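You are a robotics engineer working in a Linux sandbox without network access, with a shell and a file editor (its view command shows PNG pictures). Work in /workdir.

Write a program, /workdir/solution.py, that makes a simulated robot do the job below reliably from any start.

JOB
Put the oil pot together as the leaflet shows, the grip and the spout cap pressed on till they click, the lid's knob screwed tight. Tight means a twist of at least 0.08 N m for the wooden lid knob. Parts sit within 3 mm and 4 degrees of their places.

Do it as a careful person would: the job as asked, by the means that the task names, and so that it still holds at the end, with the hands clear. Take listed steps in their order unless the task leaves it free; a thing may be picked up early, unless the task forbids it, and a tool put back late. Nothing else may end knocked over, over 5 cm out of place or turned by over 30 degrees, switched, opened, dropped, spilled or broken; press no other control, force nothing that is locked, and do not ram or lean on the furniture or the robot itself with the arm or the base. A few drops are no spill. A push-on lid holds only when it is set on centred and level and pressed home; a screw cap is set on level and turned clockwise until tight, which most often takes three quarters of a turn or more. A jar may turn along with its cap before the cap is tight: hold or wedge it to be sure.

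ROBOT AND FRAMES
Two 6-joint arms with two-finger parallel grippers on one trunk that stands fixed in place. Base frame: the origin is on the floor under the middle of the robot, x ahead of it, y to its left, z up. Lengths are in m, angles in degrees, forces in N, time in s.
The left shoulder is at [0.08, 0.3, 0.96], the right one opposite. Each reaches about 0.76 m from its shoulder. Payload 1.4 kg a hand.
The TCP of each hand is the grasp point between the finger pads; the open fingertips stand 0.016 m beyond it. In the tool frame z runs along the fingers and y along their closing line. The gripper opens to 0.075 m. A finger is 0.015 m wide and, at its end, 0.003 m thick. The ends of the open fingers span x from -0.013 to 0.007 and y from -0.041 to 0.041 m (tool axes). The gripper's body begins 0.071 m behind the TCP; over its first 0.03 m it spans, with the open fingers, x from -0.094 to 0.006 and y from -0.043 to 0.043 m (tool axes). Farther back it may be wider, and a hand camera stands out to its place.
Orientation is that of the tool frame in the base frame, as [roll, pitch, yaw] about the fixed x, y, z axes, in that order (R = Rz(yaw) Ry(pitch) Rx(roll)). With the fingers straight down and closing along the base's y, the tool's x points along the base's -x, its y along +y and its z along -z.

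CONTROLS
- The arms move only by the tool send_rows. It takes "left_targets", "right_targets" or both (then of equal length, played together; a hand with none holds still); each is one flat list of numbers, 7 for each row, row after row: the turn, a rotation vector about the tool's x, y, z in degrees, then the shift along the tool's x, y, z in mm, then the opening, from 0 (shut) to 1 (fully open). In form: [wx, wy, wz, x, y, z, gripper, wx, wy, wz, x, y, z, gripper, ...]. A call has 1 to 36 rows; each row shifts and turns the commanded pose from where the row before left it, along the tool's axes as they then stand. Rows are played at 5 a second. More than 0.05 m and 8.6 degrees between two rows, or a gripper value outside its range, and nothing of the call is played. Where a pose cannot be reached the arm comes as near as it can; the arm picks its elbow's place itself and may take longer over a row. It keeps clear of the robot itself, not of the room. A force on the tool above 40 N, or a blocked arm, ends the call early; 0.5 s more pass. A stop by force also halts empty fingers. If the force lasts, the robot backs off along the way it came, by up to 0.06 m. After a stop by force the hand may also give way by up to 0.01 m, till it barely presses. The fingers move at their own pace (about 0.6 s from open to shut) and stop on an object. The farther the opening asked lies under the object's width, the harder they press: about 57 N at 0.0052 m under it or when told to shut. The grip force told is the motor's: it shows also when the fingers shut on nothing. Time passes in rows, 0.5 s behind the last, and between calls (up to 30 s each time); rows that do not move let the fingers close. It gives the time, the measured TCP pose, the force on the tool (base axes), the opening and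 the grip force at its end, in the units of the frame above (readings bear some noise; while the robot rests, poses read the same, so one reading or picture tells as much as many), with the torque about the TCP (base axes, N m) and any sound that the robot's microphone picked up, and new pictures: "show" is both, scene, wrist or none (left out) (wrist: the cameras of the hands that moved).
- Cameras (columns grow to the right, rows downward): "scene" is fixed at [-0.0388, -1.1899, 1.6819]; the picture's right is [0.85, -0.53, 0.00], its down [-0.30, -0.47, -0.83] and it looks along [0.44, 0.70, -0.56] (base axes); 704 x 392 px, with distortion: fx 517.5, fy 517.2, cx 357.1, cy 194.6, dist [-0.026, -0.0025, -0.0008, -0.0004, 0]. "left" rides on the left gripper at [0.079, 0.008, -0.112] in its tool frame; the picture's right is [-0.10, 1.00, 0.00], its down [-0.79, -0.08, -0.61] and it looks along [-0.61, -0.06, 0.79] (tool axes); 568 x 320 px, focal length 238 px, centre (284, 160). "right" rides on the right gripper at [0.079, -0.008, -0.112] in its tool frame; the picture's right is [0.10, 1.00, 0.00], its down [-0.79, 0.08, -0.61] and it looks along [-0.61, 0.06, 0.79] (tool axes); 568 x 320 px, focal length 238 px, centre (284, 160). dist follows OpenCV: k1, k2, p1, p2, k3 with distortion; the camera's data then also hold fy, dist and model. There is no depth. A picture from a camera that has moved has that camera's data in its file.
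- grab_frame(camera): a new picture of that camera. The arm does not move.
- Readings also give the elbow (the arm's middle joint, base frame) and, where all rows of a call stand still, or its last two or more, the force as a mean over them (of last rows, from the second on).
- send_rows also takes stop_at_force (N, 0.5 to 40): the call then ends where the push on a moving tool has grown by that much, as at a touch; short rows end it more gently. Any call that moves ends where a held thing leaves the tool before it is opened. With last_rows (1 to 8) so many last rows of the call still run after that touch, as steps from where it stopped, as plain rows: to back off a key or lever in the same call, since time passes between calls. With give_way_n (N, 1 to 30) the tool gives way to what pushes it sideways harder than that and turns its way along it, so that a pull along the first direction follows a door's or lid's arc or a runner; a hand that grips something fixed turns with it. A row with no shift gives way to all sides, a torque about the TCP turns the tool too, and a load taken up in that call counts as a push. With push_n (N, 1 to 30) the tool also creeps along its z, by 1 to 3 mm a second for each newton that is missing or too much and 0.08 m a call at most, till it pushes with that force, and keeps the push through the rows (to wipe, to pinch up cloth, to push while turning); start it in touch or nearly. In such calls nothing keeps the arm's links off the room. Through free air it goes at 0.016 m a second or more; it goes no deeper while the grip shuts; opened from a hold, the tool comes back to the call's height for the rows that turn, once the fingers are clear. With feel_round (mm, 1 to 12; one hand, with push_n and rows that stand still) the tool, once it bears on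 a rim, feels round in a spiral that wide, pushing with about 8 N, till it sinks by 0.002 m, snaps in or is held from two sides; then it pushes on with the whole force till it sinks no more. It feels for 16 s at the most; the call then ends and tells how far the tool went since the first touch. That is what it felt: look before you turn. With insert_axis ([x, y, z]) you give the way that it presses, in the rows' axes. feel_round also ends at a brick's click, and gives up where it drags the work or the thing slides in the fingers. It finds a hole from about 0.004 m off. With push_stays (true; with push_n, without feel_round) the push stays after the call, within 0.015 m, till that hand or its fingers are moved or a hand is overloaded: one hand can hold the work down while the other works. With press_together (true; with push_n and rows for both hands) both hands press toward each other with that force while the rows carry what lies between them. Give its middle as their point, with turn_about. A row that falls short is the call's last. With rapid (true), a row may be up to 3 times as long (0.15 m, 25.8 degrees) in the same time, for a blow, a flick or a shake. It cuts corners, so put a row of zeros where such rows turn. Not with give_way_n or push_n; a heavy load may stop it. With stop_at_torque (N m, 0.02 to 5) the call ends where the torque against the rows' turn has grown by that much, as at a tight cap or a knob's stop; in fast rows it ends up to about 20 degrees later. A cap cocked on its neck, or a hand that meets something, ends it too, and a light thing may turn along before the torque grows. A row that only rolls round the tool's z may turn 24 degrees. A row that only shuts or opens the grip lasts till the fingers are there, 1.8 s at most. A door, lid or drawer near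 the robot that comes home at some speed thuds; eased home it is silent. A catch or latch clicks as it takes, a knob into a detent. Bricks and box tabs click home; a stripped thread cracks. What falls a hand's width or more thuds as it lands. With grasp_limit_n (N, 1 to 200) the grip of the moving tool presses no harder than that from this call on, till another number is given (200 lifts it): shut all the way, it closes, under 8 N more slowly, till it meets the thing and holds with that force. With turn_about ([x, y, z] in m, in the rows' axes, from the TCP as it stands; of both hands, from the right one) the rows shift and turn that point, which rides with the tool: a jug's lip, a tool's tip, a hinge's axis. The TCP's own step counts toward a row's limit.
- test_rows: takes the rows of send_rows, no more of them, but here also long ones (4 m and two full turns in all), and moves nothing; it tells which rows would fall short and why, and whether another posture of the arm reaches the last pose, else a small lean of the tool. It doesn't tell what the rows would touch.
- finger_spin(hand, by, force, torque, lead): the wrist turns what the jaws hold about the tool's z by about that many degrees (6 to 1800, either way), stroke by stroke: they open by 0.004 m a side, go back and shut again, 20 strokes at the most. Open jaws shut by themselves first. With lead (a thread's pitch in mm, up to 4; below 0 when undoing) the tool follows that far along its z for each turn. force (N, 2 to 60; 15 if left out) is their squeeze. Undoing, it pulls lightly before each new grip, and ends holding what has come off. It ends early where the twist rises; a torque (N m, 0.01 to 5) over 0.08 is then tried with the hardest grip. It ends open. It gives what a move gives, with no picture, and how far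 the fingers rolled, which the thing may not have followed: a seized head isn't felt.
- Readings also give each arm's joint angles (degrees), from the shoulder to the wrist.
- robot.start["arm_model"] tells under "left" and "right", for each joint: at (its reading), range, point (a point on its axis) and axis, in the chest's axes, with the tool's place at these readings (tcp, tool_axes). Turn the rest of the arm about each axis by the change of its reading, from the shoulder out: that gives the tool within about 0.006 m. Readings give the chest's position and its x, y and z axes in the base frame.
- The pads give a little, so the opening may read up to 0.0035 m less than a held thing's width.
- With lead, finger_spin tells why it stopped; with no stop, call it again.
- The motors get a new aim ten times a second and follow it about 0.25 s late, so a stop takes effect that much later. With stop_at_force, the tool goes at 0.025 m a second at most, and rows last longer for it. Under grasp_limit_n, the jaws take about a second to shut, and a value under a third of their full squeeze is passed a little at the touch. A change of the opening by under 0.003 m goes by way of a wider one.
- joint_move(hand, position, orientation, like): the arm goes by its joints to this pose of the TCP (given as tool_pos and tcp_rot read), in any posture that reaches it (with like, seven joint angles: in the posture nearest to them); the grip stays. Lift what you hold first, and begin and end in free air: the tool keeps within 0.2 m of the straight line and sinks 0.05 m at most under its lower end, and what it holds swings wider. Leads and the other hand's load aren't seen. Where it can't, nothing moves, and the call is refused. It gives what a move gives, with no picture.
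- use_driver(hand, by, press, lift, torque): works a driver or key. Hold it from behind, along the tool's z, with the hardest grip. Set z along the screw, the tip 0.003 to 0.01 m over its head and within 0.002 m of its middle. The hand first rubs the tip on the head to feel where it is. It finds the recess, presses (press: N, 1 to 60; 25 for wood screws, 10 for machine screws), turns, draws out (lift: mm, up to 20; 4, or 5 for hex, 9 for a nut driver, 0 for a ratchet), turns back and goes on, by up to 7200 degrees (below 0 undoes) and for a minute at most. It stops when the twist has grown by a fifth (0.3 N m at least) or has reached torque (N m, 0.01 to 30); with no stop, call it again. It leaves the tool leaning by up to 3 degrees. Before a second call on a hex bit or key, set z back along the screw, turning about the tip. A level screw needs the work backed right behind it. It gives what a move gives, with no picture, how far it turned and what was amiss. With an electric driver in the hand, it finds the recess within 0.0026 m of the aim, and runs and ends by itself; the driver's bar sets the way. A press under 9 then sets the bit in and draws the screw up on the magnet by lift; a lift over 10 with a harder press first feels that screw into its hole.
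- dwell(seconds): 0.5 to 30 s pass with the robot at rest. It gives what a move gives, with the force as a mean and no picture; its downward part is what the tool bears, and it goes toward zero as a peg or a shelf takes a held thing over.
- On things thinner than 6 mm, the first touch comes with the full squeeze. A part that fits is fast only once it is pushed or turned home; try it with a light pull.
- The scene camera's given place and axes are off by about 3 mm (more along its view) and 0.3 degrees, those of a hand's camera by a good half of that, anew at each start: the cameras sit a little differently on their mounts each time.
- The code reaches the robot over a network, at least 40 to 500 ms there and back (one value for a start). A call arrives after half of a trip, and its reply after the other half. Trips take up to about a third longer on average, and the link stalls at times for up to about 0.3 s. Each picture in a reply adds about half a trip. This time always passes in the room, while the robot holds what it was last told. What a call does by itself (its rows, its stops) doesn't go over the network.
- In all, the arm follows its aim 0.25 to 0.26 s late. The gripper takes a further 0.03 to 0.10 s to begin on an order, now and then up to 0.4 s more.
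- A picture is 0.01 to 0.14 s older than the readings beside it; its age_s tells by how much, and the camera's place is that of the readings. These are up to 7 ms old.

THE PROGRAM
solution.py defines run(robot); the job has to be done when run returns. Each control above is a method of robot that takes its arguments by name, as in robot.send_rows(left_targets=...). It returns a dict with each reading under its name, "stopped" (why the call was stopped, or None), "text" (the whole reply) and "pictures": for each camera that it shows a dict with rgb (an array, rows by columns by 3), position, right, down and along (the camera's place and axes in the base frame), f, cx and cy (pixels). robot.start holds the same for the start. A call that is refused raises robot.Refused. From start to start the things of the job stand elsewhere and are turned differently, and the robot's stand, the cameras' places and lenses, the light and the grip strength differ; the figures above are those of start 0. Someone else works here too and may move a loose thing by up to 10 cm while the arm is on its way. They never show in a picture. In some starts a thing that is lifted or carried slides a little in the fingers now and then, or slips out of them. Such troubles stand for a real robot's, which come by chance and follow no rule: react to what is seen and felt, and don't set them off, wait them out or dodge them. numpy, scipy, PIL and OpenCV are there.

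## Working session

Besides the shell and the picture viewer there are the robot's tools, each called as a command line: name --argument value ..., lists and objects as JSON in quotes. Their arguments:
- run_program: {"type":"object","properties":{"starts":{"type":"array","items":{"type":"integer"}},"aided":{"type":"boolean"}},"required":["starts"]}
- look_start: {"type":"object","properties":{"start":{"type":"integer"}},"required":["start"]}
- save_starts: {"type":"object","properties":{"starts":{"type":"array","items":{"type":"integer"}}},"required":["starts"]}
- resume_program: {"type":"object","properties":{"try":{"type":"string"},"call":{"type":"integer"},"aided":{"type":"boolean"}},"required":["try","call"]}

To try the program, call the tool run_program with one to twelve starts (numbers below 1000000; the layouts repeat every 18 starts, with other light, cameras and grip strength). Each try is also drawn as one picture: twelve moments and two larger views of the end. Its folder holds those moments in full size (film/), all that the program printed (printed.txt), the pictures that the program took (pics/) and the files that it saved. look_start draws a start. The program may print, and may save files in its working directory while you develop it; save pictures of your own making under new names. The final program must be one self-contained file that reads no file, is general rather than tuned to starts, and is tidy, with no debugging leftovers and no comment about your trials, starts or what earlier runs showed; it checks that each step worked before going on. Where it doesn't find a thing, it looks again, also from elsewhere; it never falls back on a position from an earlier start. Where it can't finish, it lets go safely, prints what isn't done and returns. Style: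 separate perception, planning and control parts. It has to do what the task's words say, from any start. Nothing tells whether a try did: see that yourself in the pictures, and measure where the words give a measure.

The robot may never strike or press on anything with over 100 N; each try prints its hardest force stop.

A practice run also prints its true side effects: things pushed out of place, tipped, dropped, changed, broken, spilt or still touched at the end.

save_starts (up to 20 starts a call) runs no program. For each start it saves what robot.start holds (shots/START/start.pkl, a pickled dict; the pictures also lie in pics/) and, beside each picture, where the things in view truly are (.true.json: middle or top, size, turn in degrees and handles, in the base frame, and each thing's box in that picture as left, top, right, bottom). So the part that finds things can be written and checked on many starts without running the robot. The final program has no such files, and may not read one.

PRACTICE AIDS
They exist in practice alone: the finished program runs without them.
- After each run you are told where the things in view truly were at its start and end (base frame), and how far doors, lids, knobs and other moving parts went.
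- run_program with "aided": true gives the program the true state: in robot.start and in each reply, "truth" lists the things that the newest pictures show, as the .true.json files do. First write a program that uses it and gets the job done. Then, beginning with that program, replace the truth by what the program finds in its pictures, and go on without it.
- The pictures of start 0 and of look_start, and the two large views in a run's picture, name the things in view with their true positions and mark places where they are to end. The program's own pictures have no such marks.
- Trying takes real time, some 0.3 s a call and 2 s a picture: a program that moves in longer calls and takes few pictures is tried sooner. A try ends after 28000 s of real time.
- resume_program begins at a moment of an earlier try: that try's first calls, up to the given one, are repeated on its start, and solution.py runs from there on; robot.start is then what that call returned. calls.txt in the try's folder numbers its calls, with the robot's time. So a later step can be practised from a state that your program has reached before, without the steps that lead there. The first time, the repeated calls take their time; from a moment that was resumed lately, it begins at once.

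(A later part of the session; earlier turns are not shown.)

```bash
cd /workdir && cat src/d_filter.py src/e_scene.py
```

```text
# ======================================================================================
# Perception: where the hands, the cameras and the parts truly are
# ======================================================================================

Reading = namedtuple("Reading", "pose joints opening force slack")


def read_hand(reply, hand):
    axes = Rotation.from_euler("xyz", reply[hand + "_tcp_rot"], degrees=True).as_matrix()
    return Reading(frame(reply[hand + "_tool_pos"], axes), np.radians(reply[hand + "_joint angles"])[Chain.JOINTS],
                   reply[hand + "_gripper_width"], np.array(reply.get(hand + "_mean force", reply[hand + "_force"])),
                   np.zeros(6))


def spread(level, height, tilt, yaw):
    """Standard deviations of a pose, from mm and degrees."""
    return np.array([level * MM, level * MM, height * MM, tilt * DEG, tilt * DEG, yaw * DEG])


class Estimate:
    """A Kalman filter over the arms' joint errors, the cameras' mounts and the poses of the parts.

    A part's pose is kept relative to its carrier: the room (None), a hand or another part.
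    """

    PLAY = np.array([0.06, 0.05, 0.07, 0.09, 0.09, 0.09]) * DEG
    BACKLASH = np.array([0.07, 0.0, 0.0, 0.0, 0.025, 0.025]) * DEG

    def __init__(self, chains):
        self.chains = chains
        blocks = {"scene": spread(3, 6, 0.35, 0.35)}
        for hand in HANDS:
            blocks[hand, "foot"] = spread(4.5, 3, 0.35, 0.2)
            blocks[hand, "offset"] = np.array([0.4, 0.5, 0.7, 2.5, 2.0, 3.0]) * DEG
            blocks[hand, "sag"] = np.full(3, 0.8 * DEG)
            blocks[hand, "play"] = self.PLAY
            blocks[hand] = spread(2, 2.5, 0.25, 0.25)
        blocks.update({name: spread(1, 1, 1, 1) for name in SHAPES})
        ends = np.cumsum([len(block) for block in blocks.values()])
        self.at = {key: slice(end - len(block), end) for (key, block), end in zip(blocks.items(), ends)}
        self.mean = np.zeros(ends[-1])
        root = np.diag(np.concatenate(list(blocks.values())))
        for hand in HANDS:
            foot, wrist = self.at[hand, "foot"].start, self.at[hand, "offset"].start + 3
            root[foot, wrist] = 0.22 * root[wrist, wrist]  # the readings err more in angle than in place
            self.mean[foot + 4] = -0.9 * DEG
            self.mean[self.at[hand, "sag"]] = np.array([1.5, 0.4, 1.3]) * DEG
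        self.covariance = root @ root.T
        self.readings, self.local, self.carrier = {}, {}, {}

    def note(self, reply):
        """Takes up new readings; the play of the joints is forgotten as they move."""
        readings = {hand: read_hand(reply, hand) for hand in HANDS}
        for hand, before in self.readings.items():
            moved = readings[hand].joints - before.joints
            readings[hand].slack[:] = np.clip(before.slack - moved, -self.BACKLASH, self.BACKLASH)
            kept = np.exp(-0.02 - np.abs(moved).max() / (8 * DEG))
            self.fade((hand, "play"), kept, self.PLAY * np.sqrt(1 - kept ** 2))
        self.readings = readings

    def fade(self, key, kept, deviation):
        at = self.at[key]
        self.mean[at] *= kept
        self.covariance[at] *= kept
        self.covariance[:, at] *= kept
        self.covariance[at, at] += np.diag(deviation ** 2) if deviation.ndim == 1 else deviation @ deviation.T

    def place(self, name, carrier, local, deviation):
        """Starts the part's pose afresh."""
        self.carrier[name], self.local[name] = carrier, local
        self.fade(name, 0.0, deviation)

    def loosen(self, name, deviation):
        self.fade(name, 1.0, deviation)

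    def turn(self, name, angle):
        """Turns the part about its own axis."""
        spin = upright((0, 0, 0), angle)
        self.local[name] = self.local[name] @ spin
        change = np.eye(len(self.mean))
        change[self.at[name], self.at[name]] = adjoint(inverse(spin))
        self.covariance = change @ self.covariance @ change.T

    def forget(self, name):
        self.local.pop(name, None)
        self.carrier.pop(name, None)

    def hand_over(self, name, carrier):
        """The part stays where it is but from now on rides with this carrier."""
        local, twists = self.relative(self.locate(carrier), self.locate(name))
        change = np.eye(len(self.mean))
        change[self.at[name]] = twists
        self.covariance = change @ self.covariance @ change.T
        self.carrier[name], self.local[name] = carrier, local

    def correction(self, hand, joints, slack=0.0):
        """What turns the hand's read pose into the true one, and its twists by the filter's state."""
        chain = self.chains[hand]
        offset, play, sag = (self.at[hand, key] for key in ("offset", "play", "sag"))
        read, by_joint, _ = chain.forward(joints)
        levers = (skew(read[:3, 3]) @ by_joint[3:] - by_joint[:3])[2, 1:4]
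        errors = self.mean[offset] + self.mean[play] + slack
        errors[1:4] += self.mean[sag] * levers
        true, by_joint, _ = chain.forward(joints + errors)
        foot, twists = self.adjusted((hand, "foot"), frame(chain.base), np.zeros((6, len(self.mean))))
        twists[:, offset] = twists[:, play] = by_joint
        twists[:, sag] = by_joint[:, 1:4] * levers
        return foot @ frame(-chain.base) @ true @ inverse(read), twists

    def joints_for(self, hand, pose):
        """About the joint angles that are read when the hand truly has this pose."""
        chain = self.chains[hand]
        foot = frame(chain.base) @ step_to_pose(self.mean[self.at[hand, "foot"]]) @ frame(-chain.base)
        joints = chain.solve(inverse(foot) @ pose) - self.mean[self.at[hand, "offset"]]
        reach = length((pose[:3, 3] - chain.base)[:2])
        joints[1:3] += self.mean[self.at[hand, "sag"]][:2] * [-reach, -0.7 * reach]
        return joints

    def aim_for(self, hand, pose):
        """The pose that is read when the hand truly has this one."""
        return inverse(self.correction(hand, self.joints_for(hand, pose))[0]) @ pose

    def locate(self, name, readings=None):
        """Pose of a hand or part (None: the room) in the base frame, and its twists by the state."""
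        if name is None:
            return np.eye(4), np.zeros((6, len(self.mean)))
        if name in HANDS:
            reading = (readings or self.readings)[name]
            change, twists = self.correction(name, reading.joints, reading.slack)
            return change @ reading.pose, twists
        pose, twists = self.locate(self.carrier[name], readings)
        return self.adjusted(name, pose @ self.local[name], twists)

    def locate_camera(self, view):
        if view.camera not in HANDS:
            return self.adjusted(view.camera, view.told_pose, self.locate(None)[1])
        pose, twists = self.locate(view.camera, view.readings)
        return self.adjusted(view.camera, pose @ inverse(view.readings[view.camera].pose) @ view.told_pose, twists)

    def adjusted(self, key, pose, twists):
        pose = pose @ step_to_pose(self.mean[self.at[key]])
        twists[:, self.at[key]] = adjoint(pose)
        return pose, twists

    @staticmethod
    def relative(viewer, thing):
        return inverse(viewer[0]) @ thing[0], adjoint(inverse(thing[0])) @ (thing[1] - viewer[1])

    def in_view(self, view, name):
        return self.relative(self.locate_camera(view), self.locate(name, view.readings))

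    def pose(self, name):
        return self.locate(name)[0]

    def fuse(self, view, name, fit, gate):
        """Takes up a fit, unless it is more surprising (chi square) than the gate. Tells whether it did."""
        floor = np.diag(spread(1, 1, 0, 0) * length(fit.pose[:3, 3]) * 0.8 + spread(0, 0, 0.15, 0.1)) ** 2
        damping = np.linalg.inv(np.eye(6) + fit.information @ floor)
        information, gradient = damping @ fit.information, damping @ fit.gradient
        before = self.mean
        for _ in range(3):
            pose, twists = self.in_view(view, name)
            residual = gradient - information @ (pose_to_step(inverse(fit.pose) @ pose) + twists @ (before - self.mean))
            shared = self.covariance @ twists.T
            gain = np.linalg.inv(np.eye(6) + information @ twists @ shared)
            pull = gain @ residual
            self.mean = before + shared @ pull
        self.surprise = pull @ twists @ shared @ pull
        if self.surprise > gate:
            self.mean = before
            return False
        self.covariance = self.covariance - shared @ gain @ information @ shared.T
        self.covariance = (self.covariance + self.covariance.T) / 2
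        for part in self.local:
            self.local[part] = self.local[part] @ step_to_pose(self.mean[self.at[part]])
            self.mean[self.at[part]] = 0
        return True


def standing_ways(name):
    """The ways in which a part may stand, as poses over a point of the worktop."""
    ways = [np.eye(4)]
    if name == "lid":  # over the board's edge it tips
        ways += [frame(-1.5 * MM * UP, rotation(rotation(UP * turn) @ [9 * DEG, 0, 0]))
                 for turn in np.arange(8) * np.pi / 4]
    return ways


class Scene(Estimate):
    """Finds the board and the parts in pictures, and keeps track of them."""

    GATE = 70
    TILE = 0.07

    def __init__(self, chains):
        super().__init__(chains)
        self.board = None
        self.unturned = set()
        self.views = []
        self.found_at, self.doubts = {}, {}

    def shape(self, name):
        """The part's shape, without its handle or tab for as long as their direction is unknown."""
        return SHAPES[name].body if name in self.unturned else SHAPES[name]

    def root(self, name):
        """The hand that carries the part, or the part at the bottom of its stack."""
        return name if self.carrier.get(name) is None else self.root(self.carrier[name])

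    def whole(self, name):
        """The part's shape with all that has been put on it."""
        return SHAPES[name].carrying([(SHAPES[part], foot_on_pot(part)) for part in self.local
                                      if part != name and self.root(part) == name])

    def apart(self, view, name, arms):
        """The arms and the parts that do not belong to this part's stack."""
        return [arms] + [(self.shape(part), self.in_view(view, part)[0]) for part in self.local if self.root(part) != name]

    def add_view(self, camera, picture):
        self.views.append(View(camera, picture, self.readings))
        return self.views[-1]

    def arms(self, view):
        """The arms as a body and its pose in the camera."""
        pieces = []
        for hand, reading in view.readings.items():
            tool, joints = self.locate(hand, view.readings)[0], self.chains[hand].forward(reading.joints)[2]
            pieces += [apply(tool, piece) for piece in hand_pieces(reading.opening) + [CAMERA + cube(0.022)]]
            pieces += [np.vstack([a + cube(0.03), b + cube(0.03)]) for a, b in zip(joints[:4], joints[1:])]
        return Hull(pieces), inverse(self.locate_camera(view)[0])

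    def around(self, view, name, arms):
        """All that may hide the part or show behind it."""
        return [arms] + [(self.shape(other), self.in_view(view, other)[0]) for other in self.local if other != name]

    def find_board(self):
        """Takes the board's lowest and highest x and y from the green in all pictures."""
        cell, first = 0.005, np.array([0.15, -0.9])
        green = np.zeros((130, 360), np.uint8)
        for view in self.views:
            camera = inverse(self.locate_camera(view)[0])
            cells = np.moveaxis(np.indices(green.shape), 0, -1) * cell + first
            pixels = view.project(apply(camera, np.dstack([cells, np.full(green.shape, BOARD_TOP)])))
            colours = view.colours(pixels)
            green |= view.shows(pixels) & (hue(colours) < -0.2) & (colours[..., 1] > 1.05 * colours[..., 2])
        green = cv2.morphologyEx(green, cv2.MORPH_OPEN, np.ones((7, 7), np.uint8))
        count, labels, sizes, _ = cv2.connectedComponentsWithStats(green)
        cells = np.argwhere((labels > 0) & (sizes[labels, cv2.CC_STAT_AREA] > 300))
        if len(cells):
            self.board = np.array([cells.min(0), cells.max(0)]) * cell + first

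    def over_board(self, point, margin=0.0):
        return bool(np.all((point[:2] > self.board[0] + margin) & (point[:2] < self.board[1] - margin)))

    def worktop(self, name):
        """The lowest and highest x and y at which the part may rest."""
        return self.board + [[-0.03, -0.12], [0.03 - SHAPES[name].radius, 0.12]]

    def set_down(self, name, pose, level=20.0):
        """Starts the pose of a part that rests on the worktop afresh."""
        firm = self.over_board(pose[:3, 3], 0.03 if name == "lid" else 0.01)
        deviation = spread(level, 0.2, 0.1, 3) if firm else spread(level, 4, 6, 3)
        self.place(name, None, pose, adjoint(frame(axes=pose[:3, :3].T)) * deviation)

    def slacken(self, name, scale=1.0):
        """Allows for the held part having slid between the pads."""
        in_tool = np.r_[np.array([1.5, 0.3, 1.5]) * MM, np.array([0.4, 2.5, 0.4]) * DEG]
        self.loosen(name, adjoint(inverse(self.local[name])) * in_tool * scale)

    def fit(self, view, name, arms, farthest):
        """Fits the part to the picture near where it is believed to be."""
        pose, twists = self.in_view(view, name)
        middle = apply(pose, UP * SHAPES[name].height / 2)
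        if middle[2] < 0.04 or (view.camera in HANDS and length(middle) > 0.55):
            return None
        covariance = twists @ self.covariance @ twists.T
        doubt = np.sqrt(np.trace(covariance[:3, :3]) + np.trace(covariance[3:5, 3:5]) * SHAPES[name].extent ** 2)
        reach = int(np.clip(3 + 3 * doubt * view.focal[0] / middle[2], 4, farthest))
        return fit_shape(view, self.shape(name), pose, 4 * covariance + np.diag(spread(1, 1, 0.5, 0.5) ** 2),
                         self.around(view, name, arms), reach)

    def confirm(self, view, name, arms, farthest=36):
        """True if the picture shows the part where it should be, False if it plainly does not, else None."""
        fit = self.fit(view, name, arms, farthest)
        if fit is None:
            return None
        coloured, in_sight = colour_share(view, self.shape(name), fit.pose, self.around(view, name, arms))
        self.last_fit = fit.share, fit.count, coloured, in_sight
        if fit.share > 0.5 and fit.count >= 12 and (coloured > 0.6 or in_sight < 0.15):
            if self.fuse(view, name, fit, self.GATE):
                return True
        return False if fit.sought >= 18 and in_sight > 0.35 else None

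    def sightings(self, view, name, arms, region, ways):
        """The likeliest resting poses of the part within the region (lowest and highest x and y), best first."""
        shape, camera, others = self.whole(name).body, arms[1], self.apart(view, name, arms)
        lattice = view.lattice(4)
        open_cells = np.isinf(cast_all(others, view.rays(lattice.reshape(-1, 2)))[0]).reshape(lattice.shape[:2])

        def is_free(pixels):
            cell = np.clip(pixels, 0, view.size - 1).astype(int) // 4
            return view.shows(pixels) & open_cells[cell[..., 1], cell[..., 0]]

        found = []
        for x, y in itertools.product(*(np.arange(low + self.TILE / 2, high + self.TILE / 2, self.TILE)
                                        for low, high in region.T)):
            spot = np.array([x, y, BOARD_TOP])
            seen = apply(camera, spot)
            if seen[2] < 0.08 or np.abs(view.project(seen) / view.size - 0.5).max() > 0.75:
                continue
            if view.camera in HANDS and length(seen) > 0.6:
                continue
            count = int(self.TILE / max(1.7 * seen[2] / view.focal[0], 1.5 * MM)) + 1
            steps = ((np.arange(count) + 0.5) / count - 0.5) * self.TILE
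            shifts = np.array(list(itertools.product(steps, steps, [0.0])))
            shifts = shifts[((spot + shifts)[:, :2] < region[1] + self.TILE / count).all(1)]
            for way in ways:
                scores = score_shifts(view, shape, camera @ shifted(way, spot), shifts @ camera[:3, :3].T, is_free)
                if scores.max() > 0.3:
                    found.append((scores.max(), shifted(way, spot + shifts[scores.argmax()])))
        checked = []
        for _, pose in sorted(found, key=lambda item: -item[0])[:5]:
            loose = adjoint(frame(axes=pose[:3, :3].T)) * spread(10, 3, 3, 5)
            fit = fit_shape(view, shape, camera @ pose, loose @ loose.T, others, 4)
            if fit is not None and fit.count >= 12:
                coloured, in_sight = colour_share(view, shape, fit.pose, others)
                if in_sight > 0.5 and not (name == "strainer" and self.is_lid(view, fit.pose, others)):
                    checked.append((fit.share * coloured, pose))
        return sorted(checked, key=lambda item: -item[0])

    @staticmethod
    def is_lid(view, pose, others):
        """Whether a disc that was taken for the strainer has the lid's red rim."""
        fit = fit_shape(view, SHAPES["lid"], pose @ frame(UP * 15 * MM), np.diag(spread(5, 5, 5, 1) ** 2), others, 4)
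        return fit is not None and fit.share > 0.4

    def search(self, view, name, arms, region, ways=None):
        """Looks for the part on the worktop. Tells whether it was found."""
        sightings = self.sightings(view, name, arms, region, ways or standing_ways(name))
        self.last_sightings = sightings
        if not sightings or sightings[0][0] < (0.55 if view.camera in HANDS else 0.68):
            return False
        pose = sightings[0][1]
        if self.root(name) == name and name in self.local and length((self.pose(name) - pose)[:2, 3]) < 8 * MM:
            pose = pose @ upright((0, 0, 0), yaw_of(inverse(pose) @ self.pose(name)))
        else:
            self.found_at[name] = self.views.index(view)
            if len(SHAPES[name].plates):
                self.unturned.add(name)
        self.set_down(name, pose)
        for part in SHAPES:
            if self.root(part) == name:
                self.confirm(view, part, arms, 5)
        return True

    def find_turn(self, name):
        """Finds which way the pot's handle or the strainer's tab points, from the pictures since it was found."""
        turns = np.arange(0, 360, 3) * DEG
        scores = np.zeros(len(turns))
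        shape = self.whole(name)
        for view in self.views[self.found_at[name]:][-8:]:
            pose = self.in_view(view, name)[0]
            if pose[2, 3] < 0.05 or not view.shows(view.project(pose[:3, 3])):
                continue
            others = self.apart(view, name, self.arms(view))
            for i, turn in enumerate(turns):
                edges = visible_edges(view, shape, pose @ upright((0, 0, 0), turn), others, shape.radius + 4 * MM)
                edges = select(edges, is_telling(edges) & view.shows(edges.pixels))
                if len(edges.points):
                    scores[i] += (edge_candidates(view, shape, edges, 2)[1].max(1) - 0.2).sum()
        best = scores.argmax()
        rival = scores[np.abs(wrapped(turns - turns[best])) > 25 * DEG].max()
        self.last_turn = scores[best], rival
        if scores[best] > max(1.6 * rival, rival + 7, 9):
            self.turn(name, turns[best])
            self.unturned.discard(name)

    def study(self, view):
        """Checks each known part against the picture, and seeks nearby those that have left their places.

        Gives the verdict on each part.
        """
        arms = self.arms(view)
        verdicts = {name: self.confirm(view, name, arms) for name in SHAPES if name in self.local}
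        for name in [name for name in verdicts if self.carrier[name] is None]:
            stack = [verdict for part, verdict in verdicts.items() if self.root(part) == name]
            if False in stack and True not in stack:
                nearby = self.pose(name)[:2, 3] + np.array([[-0.14], [0.14]])
                verdicts[name] = self.search(view, name, arms, np.clip(nearby, *self.worktop(name)))
        for name, verdict in verdicts.items():
            if verdict is not None and (verdict or view.camera in HANDS):
                self.doubts[name] = 0 if verdict else self.doubts.get(name, 0) + 1
        return verdicts

    def missing(self):
        """The parts that were never found, or that pictures have repeatedly failed to show."""
        return [name for name in SHAPES
                if name not in self.local or (self.carrier[name] is None and self.doubts.get(name, 0) > 1)]

    def seek_missing(self, view):
        for name in self.missing():
            if view.camera in HANDS or name not in ("lid", "strainer"):
                if self.search(view, name, self.arms(view), self.worktop(name)):
                    self.doubts[name] = 0
```

```bash
cd /workdir && cat src/f_planning.py src/g_arm.py
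```

```text
# ======================================================================================
# Planning
# ======================================================================================

CRUISE = BOARD_TOP + 0.115  # over all that stands on the board
LIFT = 0.05
RELEASE = 2 * MM

# How each part is pinched: the points (mm, with the fingers closing along y) where the lowest corner of the
# fingertips may go, the width between the pads, the play to leave a side when closing in, and the best lean.
Pinch = namedtuple("Pinch", "points width play lean")
PINCHES = {name: Pinch(np.array(points) * MM, width * MM, play * MM, lean * DEG) for name, points, width, play, lean in (
    ("grip", [(0, 0, 36)], 27.8, 8, 15), ("cap", [(0, 0, 3)], 21.8, 8, 15),
    ("cup", [(0, 51, 62), (0, -51, 62)], 1.5, 8, 15), ("cartridge", [(4, 0, 30)], 55.8, 8, 20),
    ("strainer", [(-71, 0, 11), (70, 0, 11)], 22.4, 8, 15), ("lid", [(0, 0, 17)], 23.4, 8, 15),
    ("knob", [(0, 0, 7)], 33.8, 8, 35))}

Carry = namedtuple("Carry", "cost hand pick")  # pick: the tool's pose in the part's axes


def tool_axes(heading, lean):
    """Fingers pointing down and leaning toward the heading, with a level closing line."""
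    return rotation(UP * heading) @ rotation([0, -lean, 0]) @ np.diag([-1.0, 1, -1])


@functools.lru_cache(maxsize=None)
def grasps(name):
    """The ways to hold the part, each with its lean and the tool poses (part's axes) that are alike to the part."""
    ways = []
    for lean, (side, point) in itertools.product(np.arange(0, 65, 5) * DEG, enumerate(PINCHES[name].points)):
        axes = tool_axes(0, lean)
        tool = frame(point + UP * FINGER_EDGE * np.sin(lean) - axes @ FINGERTIP, axes)
        spins = [(90, -90)[side]] if name == "strainer" else range(0, 360, 12)
        ways.append((lean, [upright((0, 0, 0), spin * DEG) @ tool for spin in spins]))
    return ways


@functools.lru_cache(maxsize=None)
def hand_cloud(opening_mm):
    """Points all over the hand in tool axes, and the extra room that each needs."""
    points, room = [CAMERA + [[6 * MM, 0, -8 * MM]]], [[0.036]]
    for number, piece in enumerate(hand_pieces(opening_mm * MM)):
        box, spacing = piece.reshape(2, 2, 2, 3), (4 if number < 4 else 12) * MM
        for axis in range(3):
            count = int(length(np.diff(box, axis=axis)).max() / spacing) + 2
            box = np.linspace(box.take(0, axis), box.take(1, axis), count, axis=axis)
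        shell = np.ones(box.shape[:3], bool)
        shell[1:-1, 1:-1, 1:-1] = False
        points.append(box[shell])
        room.append(np.full(shell.sum(), 0.0 if number < 4 else 4 * MM))
    return np.vstack(points), np.concatenate(room)


class Space:
    """The room that one hand has, with the parts and the other arm as they now stand."""

    def __init__(self, scene, hand, without=(), other_arm=True):
        self.scene, self.hand, self.chain = scene, hand, scene.chains[hand]
        self.parts = [(SHAPES[name], inverse(scene.pose(name)), name in scene.unturned) for name in scene.local
                      if name not in without and scene.root(name) != hand]
        self.load = [apply(inverse(scene.pose(hand)) @ scene.pose(name), SHAPES[name].skin())
                     for name in scene.local if name not in without and scene.root(name) == hand]
        self.other = None
        if other_arm:
            reading = scene.readings[other_hand(hand)]
            body = apply(scene.pose(other_hand(hand)), np.vstack([hand_cloud(75)[0][::3], CAMERA + cube(0.022)]))
            self.other = cKDTree(np.vstack([body, self.links(scene.chains[other_hand(hand)], reading.joints)]))

    @staticmethod
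    def links(chain, joints):
        points = chain.forward(joints)[2]
        return (np.linspace(points[2:4], points[3:5], 6).reshape(-1, 1, 3) + cube(0.03)).reshape(-1, 3)

    def gap(self, tool, opening, load=(), floor=True):
        """The least distance from the hand, and what it holds, to anything else."""
        points, room = hand_cloud(round(opening / MM))
        points = apply(tool, np.vstack([points, *self.load, *load]))
        room = np.r_[room, np.zeros(len(points) - len(room))]
        x, height = points[:, 0], points[:, 2] - BOARD_TOP
        distance = np.minimum(height + (0 if floor else 0.02) * (room == 0), np.maximum(x - 0.15, height - 0.11))
        if self.scene.board is not None:  # behind the board stand the leaflet and kitchen things
            distance = np.minimum(distance, 0.85 * (self.scene.board[1, 0] + 0.03 + 0.55 * height - x))
        for shape, to_part, unturned in self.parts:
            local = apply(to_part, points)
            outside = np.maximum(length(local[:, :2]) - shape.extent, local[:, 2] - shape.height)
            near = outside < 0.04
            if near.any():
                distance[near] = np.minimum(distance[near], outside[near] if unturned else shape.distance(local[near]))
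        gap = (distance - room).min()
        if self.other is not None:
            own = np.vstack([points[::5], self.links(self.chain, self.chain.solve(tool))])
            gap = min(gap, self.other.query(own, distance_upper_bound=0.08)[0].min() - 0.03)
        return min(gap, 0.04)

    def strain(self, tool, margin=3 * DEG):
        """The cost of the arm's posture at this pose; infinite out of reach."""
        joints = self.scene.joints_for(self.hand, tool)
        room = self.chain.room(joints)
        if room < margin:
            return np.inf
        return 3 * DEG / room + 0.4 * (joints[5] / (90 * DEG)) ** 2 + 0.4 * ((joints[4] - np.pi / 2) / (60 * DEG)) ** 2

    def is_clear(self, path, opening, margin):
        """Whether the tool poses keep the margin, or near their two ends as much of it as these have."""
        ends = [(pose, self.gap(pose, opening)) for pose in (path[0], path[-1])]
        for pose in path[1:-1]:
            needed = min(gap - 1.5 * MM + 0.25 * max(length((pose - end)[:3, 3]) - 0.02, 0) for end, gap in ends)
            if self.gap(pose, opening) < min(margin, needed):
                return False
        return True

    def route(self, goal, opening):
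        """Tool poses that lead clear of things from where the hand is to the goal, or None."""
        if np.isinf(self.strain(goal, 0.3 * DEG)):
            return None
        start = self.scene.pose(self.hand)
        first, last = self.chain.solve(start), self.chain.solve(goal)
        back = np.array([0, -DEG, 0, 0, 0, 0])
        lifts = sorted(itertools.product((0, 5, 10, 16, 24), repeat=2), key=sum)
        detours = [[first + a * back, last + b * back] for a, b in lifts]
        drawn_in = [np.r_[joints[0], np.radians([-15, 105, 55, 90, 0])] for joints in (first, last)]
        detours += [[first + a * back, *drawn_in, last + b * back] for a, b in lifts[::3]]
        for margin, detour in itertools.product((0.018, 0.008), detours):
            path, corners = [start], [first] + detour + [last]
            for a, b in zip(corners, corners[1:]):
                count = int(np.ceil(np.abs((b - a) * [1, 1, 0.7, 0.5, 0.5, 0.4]).max() / (2.5 * DEG)))
                path += [self.chain.forward(joints)[0] for joints in np.linspace(a, b, count + 1)[1:]]
            path = path[:max(len(path) - 1, 1)] + [goal]
            if self.is_clear(path, opening, margin):
                return path[1:]
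        return None

    def viewpoints(self, target, distance, opening, preference):
        """Tool poses from which the hand's camera has the target clear of the fingers, best first."""
        sight = np.array([-np.sin(19 * DEG), 0, np.cos(19 * DEG)])
        choices = []
        for turn, lean, stretch in itertools.product(range(-90, 91, 15), range(0, 56, 9), (1.0, 1.2, 1.45)):
            heading = self.chain.bearing(target) + turn * DEG
            axes = tool_axes(heading, lean * DEG)
            tool = frame(target - axes @ (CAMERA + sight * distance * stretch), axes)
            choices.append((self.strain(tool) + 2 * (stretch - 1) + preference(heading, lean * DEG), tool))
        choices = sorted((item for item in choices if np.isfinite(item[0])), key=lambda item: item[0])
        return (tool for _, tool in choices if self.gap(tool, opening) > 0.022)


class Stop:
    """A pose in which a part is taken up or put down, reached straight from above."""

    def __init__(self, scene, name, pose, rise, play, holds=None):
        self.pose, self.rise, self.opening = pose, rise, PINCHES[name].width + 2 * play
        self.margin = (1 if holds else 4) * DEG
        self.spaces = {hand: Space(scene, hand, [name], other_arm=False) for hand in HANDS}
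        holds = holds or {(hand, number): tools for hand in HANDS for number, (_, tools) in enumerate(grasps(name))}
        self.choices = {key: sorted((self.strain(key[0], pose @ tool), i, tool) for i, tool in enumerate(tools))
                        for key, tools in holds.items()}
        self.best = functools.lru_cache(maxsize=None)(self.choose)

    def strain(self, hand, tool):
        if tool[2, 2] > -0.35 or abs(tool[2, 1]) > 0.3:
            return np.inf
        strain = self.spaces[hand].strain(raised(tool, self.rise), self.margin)
        return max(strain, self.spaces[hand].strain(tool, self.margin)) if np.isfinite(strain) else strain

    def least(self, key):
        return self.choices[key][0][0]

    def choose(self, key):
        """The cost and tool pose (part's axes) of the best among the alike poses for this hand and grasp."""
        best = np.inf, None
        for strain, _, tool in self.choices[key]:
            if strain >= best[0]:
                break
            gap = min(self.spaces[key[0]].gap(raised(self.pose @ tool, height), self.opening, floor=False)
                      for height in (0, 0.015, 0.035))
            cost = strain + 3 * max(1 - gap / 0.012, 0) ** 2
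            if gap > 0.4 * MM * self.margin / DEG and cost < best[0]:
                best = cost, tool
        return best


def carry_bounds(name, start, end):
    """For each hand and grasp the least that a carry can cost, and the share of its lean in that; lowest first."""
    leans = [(lean - PINCHES[name].lean) ** 2 / (25 * DEG) ** 2 for lean, _ in grasps(name)]
    return sorted((leans[key[1]] + start.least(key) + end.least(key), leans[key[1]], key) for key in start.choices)


def plan_carry(name, start, end):
    """The best hand and grasp to take the part from one stop to another."""
    best = Carry(np.inf, None, None)
    for bound, leaning, key in carry_bounds(name, start, end):
        if bound >= best.cost:
            break
        taking, pick = start.best(key)
        if leaning + taking + end.best(key)[0] < best.cost:
            best = Carry(leaning + taking + end.best(key)[0], key[0], pick)
    return best


def free_places(scene, name):
    """Stops on the board where the part can stand clear of the others."""
    shape, margin = SHAPES[name], min(SHAPES[name].radius + 0.02, 0.06)
    others = [(SHAPES[part], inverse(scene.pose(part))) for part in scene.local if part != name]
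    for x, y, yaw in itertools.product(scene.board[0, 0] + margin + np.array([0, 0.06]),
                                       np.arange(scene.board[0, 1] + margin, scene.board[1, 1] - margin, 0.06),
                                       np.arange(0, 360, 30 if name == "strainer" else 360) * DEG):
        pose = upright((x, y, BOARD_TOP), yaw)
        if all(other.distance(apply(to_other @ pose, shape.skin())).min() > 0.03 for other, to_other in others):
            yield Stop(scene, name, pose, LIFT, PINCHES[name].play)


def plan_relay(scene, name, start, end):
    """A carry to a place on the board from which, gripped anew, the part can go on to the end; and that place."""
    places = sorted(((carry_bounds(name, start, place)[0][0] + carry_bounds(name, place, end)[0][0], place)
                     for place in free_places(scene, name)), key=lambda item: item[0])
    best = np.inf, Carry(np.inf, None, None), None
    for bound, place in places[:25]:
        if bound >= best[0]:
            break
        first = plan_carry(name, start, place)
        cost = first.cost + plan_carry(name, place, end).cost + length((place.pose - start.pose)[:3, 3])
        if cost < best[0]:
            best = cost, first, place.pose
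    return best[1:]


def seat_pose(scene, name):
    return frame(apply(scene.pose(SEATS[name].carrier), SEATS[name].foot), scene.pose("pot")[:3, :3])


def seat_stop(scene, name, holds=None):
    """The part's place on the pot. The fingers that hold the cartridge may not fit all the way down."""
    pose, short = seat_pose(scene, name), 0.02 if name == "cartridge" else 0.0
    rise = max(SEATS[name].depth + 0.014, CRUISE - pose[2, 3])
    return Stop(scene, name, raised(pose, short), rise - short, RELEASE, holds)


def taking_stop(scene, name):
    pose = scene.pose(name)
    rise = max(LIFT, CRUISE - apply(pose, PINCHES[name].points[0])[2])
    return Stop(scene, name, pose, SEATS[name].depth + 0.014 if scene.carrier[name] else rise, PINCHES[name].play)


def holding(scene, name):
    """The hold that a hand now has on the part, in the form that stops take."""
    spins = [0] if name == "strainer" else range(0, 360, 6)
    return {(scene.carrier[name], 0): [upright((0, 0, 0), spin * DEG) @ inverse(scene.local[name]) for spin in spins]}


def plan_step(scene, name):
    """How to take the part, and where to set it down first if it cannot go straight to its seat (else None)."""
    start, end = taking_stop(scene, name), seat_stop(scene, name)
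    carry = plan_carry(name, start, end)
    return (carry, None) if carry.hand else plan_relay(scene, name, start, end)


# ======================================================================================
# Control: the arms
# ======================================================================================

class Setback(Exception):
    """A step went wrong in a way that a fresh attempt may mend."""


class Arm:
    """Moves one hand to true poses, allowing for the errors of its readings and its soft joints."""

    def __init__(self, robot, scene, hand):
        self.robot, self.scene, self.hand = robot, scene, hand
        self.aim = self.reading.pose
        self.opening = FULL_OPENING
        self.reply, self.sounds = None, ""

    @property
    def reading(self):
        return self.scene.readings[self.hand]

    @property
    def pose(self):
        return self.scene.pose(self.hand)

    @property
    def lag(self):
        """How far the hand is held off its aim; it presses the harder the farther that is."""
        return (self.reading.pose - self.aim)[:3, 3]

    def play(self, aims, rest=0, stride=0.03, swing=8 * DEG, **options):
        """Sends the commanded pose through the aims. Tells whether all rows were played."""
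        rows, reached = [], []
        for aim in aims:
            start = reached[-1] if reached else self.aim
            step = pose_to_step(inverse(start) @ aim)
            count = int(max(length(step[:3]) / stride, length(step[3:]) / swing)) + 1
            reached += [start @ step_to_pose(step * (k + 1) / count) for k in range(count)]
        reached += [reached[-1] if reached else self.aim] * rest
        for before, after in zip([self.aim] + reached, reached):
            step = pose_to_step(inverse(before) @ after)
            rows.append([*step[3:] / DEG, *step[:3] / MM, self.opening / FULL_OPENING])
        for first in range(0, len(rows), 36):
            targets = {self.hand + "_targets": np.ravel(rows[first:first + 36]).tolist()}
            self.reply = self.robot.send_rows(**targets, **options)
            self.scene.note(self.reply)
            self.sounds += "".join(line for line in self.reply["text"].splitlines() if line.startswith("heard"))
            self.aim = reached[:first + 36][-1]
            if self.reply["stopped"] or "out of reach" in self.reply["text"]:
                self.aim = self.reading.pose
                return False
        return True

    def move(self, aims, **options):
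        if not self.play(aims, **options):
            raise Setback(f"the {self.hand} hand was stopped ({self.reply['stopped'] or 'out of reach'})")

    def follow(self, path, rest=2, **options):
        self.move([self.scene.aim_for(self.hand, pose) for pose in path], rest=rest, **options)

    def picture(self):
        """A picture from the hand's camera, taken at rest."""
        for _ in range(4):
            before = self.reading.pose
            self.play([], rest=1, show="wrist")
            if length((self.reading.pose - before)[:3, 3]) < 1.2 * MM:
                break
        return self.reply["pictures"][self.hand]

    def travel(self, goal, opening=None):
        """Goes to the pose by a clear route, with the fingers set to the opening on the way."""
        opening = self.opening if opening is None else min(opening, FULL_OPENING)
        path = Space(self.scene, self.hand).route(goal, max(opening, self.reading.opening))
        if path is None:
            raise Setback(f"the {self.hand} hand has no clear way")
        self.opening = opening
        self.follow(path, rest=3)
        if length(self.lag) > 0.012:
            self.aim = self.reading.pose
            self.follow([goal])

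    def error(self, goal):
        """The shift and turn (base axes) that the hand lacks to the goal."""
        pose = self.pose
        return np.r_[(goal - pose)[:3, 3], rotation_vector(goal[:3, :3] @ pose[:3, :3].T)]

    def nudge(self, step, stride=0.008, **options):
        """Shifts and turns the aim so that the hand truly moves by this step (base axes)."""
        pose = self.pose
        goal = frame(pose[:3, 3] + step[:3], rotation(step[3:]) @ pose[:3, :3])
        change = inverse(self.scene.aim_for(self.hand, pose)) @ self.scene.aim_for(self.hand, goal)
        self.move([self.aim @ change], stride=stride, **options)

    def rise(self, height):
        self.nudge(np.r_[UP * height, 0, 0, 0], rest=1)

    def settle(self, goal, level=0.8 * MM, height=1.5 * MM, attempts=8):
        """Corrects the aim till the hand truly rests at the goal."""
        for _ in range(attempts):
            error = self.error(goal)
            if length(error[:2]) < level and abs(error[2]) < height and length(error[3:]) < 0.8 * DEG:
                return True
            if length(self.lag) > 0.012:
                break
            self.nudge(error * min(0.8, 0.006 / length(error[:3])))
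        return False

    def sink(self, goal, lag, beyond=0.005, sound=None):
        """Feels its way straight down through the goal till it lags so far, is so far beyond it or hears the sound.

        Gives the hand's height over the goal.
        """
        self.sounds = ""
        for _ in range(60):
            error = self.error(goal)
            left, bearing = beyond - error[2], self.lag[2] > 0.006
            if self.lag[2] > lag or left < 0.8 * MM or (sound and sound in self.sounds):
                break
            down = min(left, np.clip(-0.5 * error[2], (3 if bearing else 2) * MM, 6 * MM))
            self.nudge(np.r_[0.6 * error[:2], 0, 0.5 * error[3:]] * (0.4 if bearing else 1) - np.r_[UP * down, 0, 0, 0])
        return -self.error(goal)[2]

    def ease(self):
        """Stops pressing."""
        if self.lag[2] > 3 * MM:
            self.rise(self.lag[2] - 2 * MM)

    def set_fingers(self, opening, **options):
        self.opening = min(opening, FULL_OPENING)
        self.play([], rest=2, **options)
```

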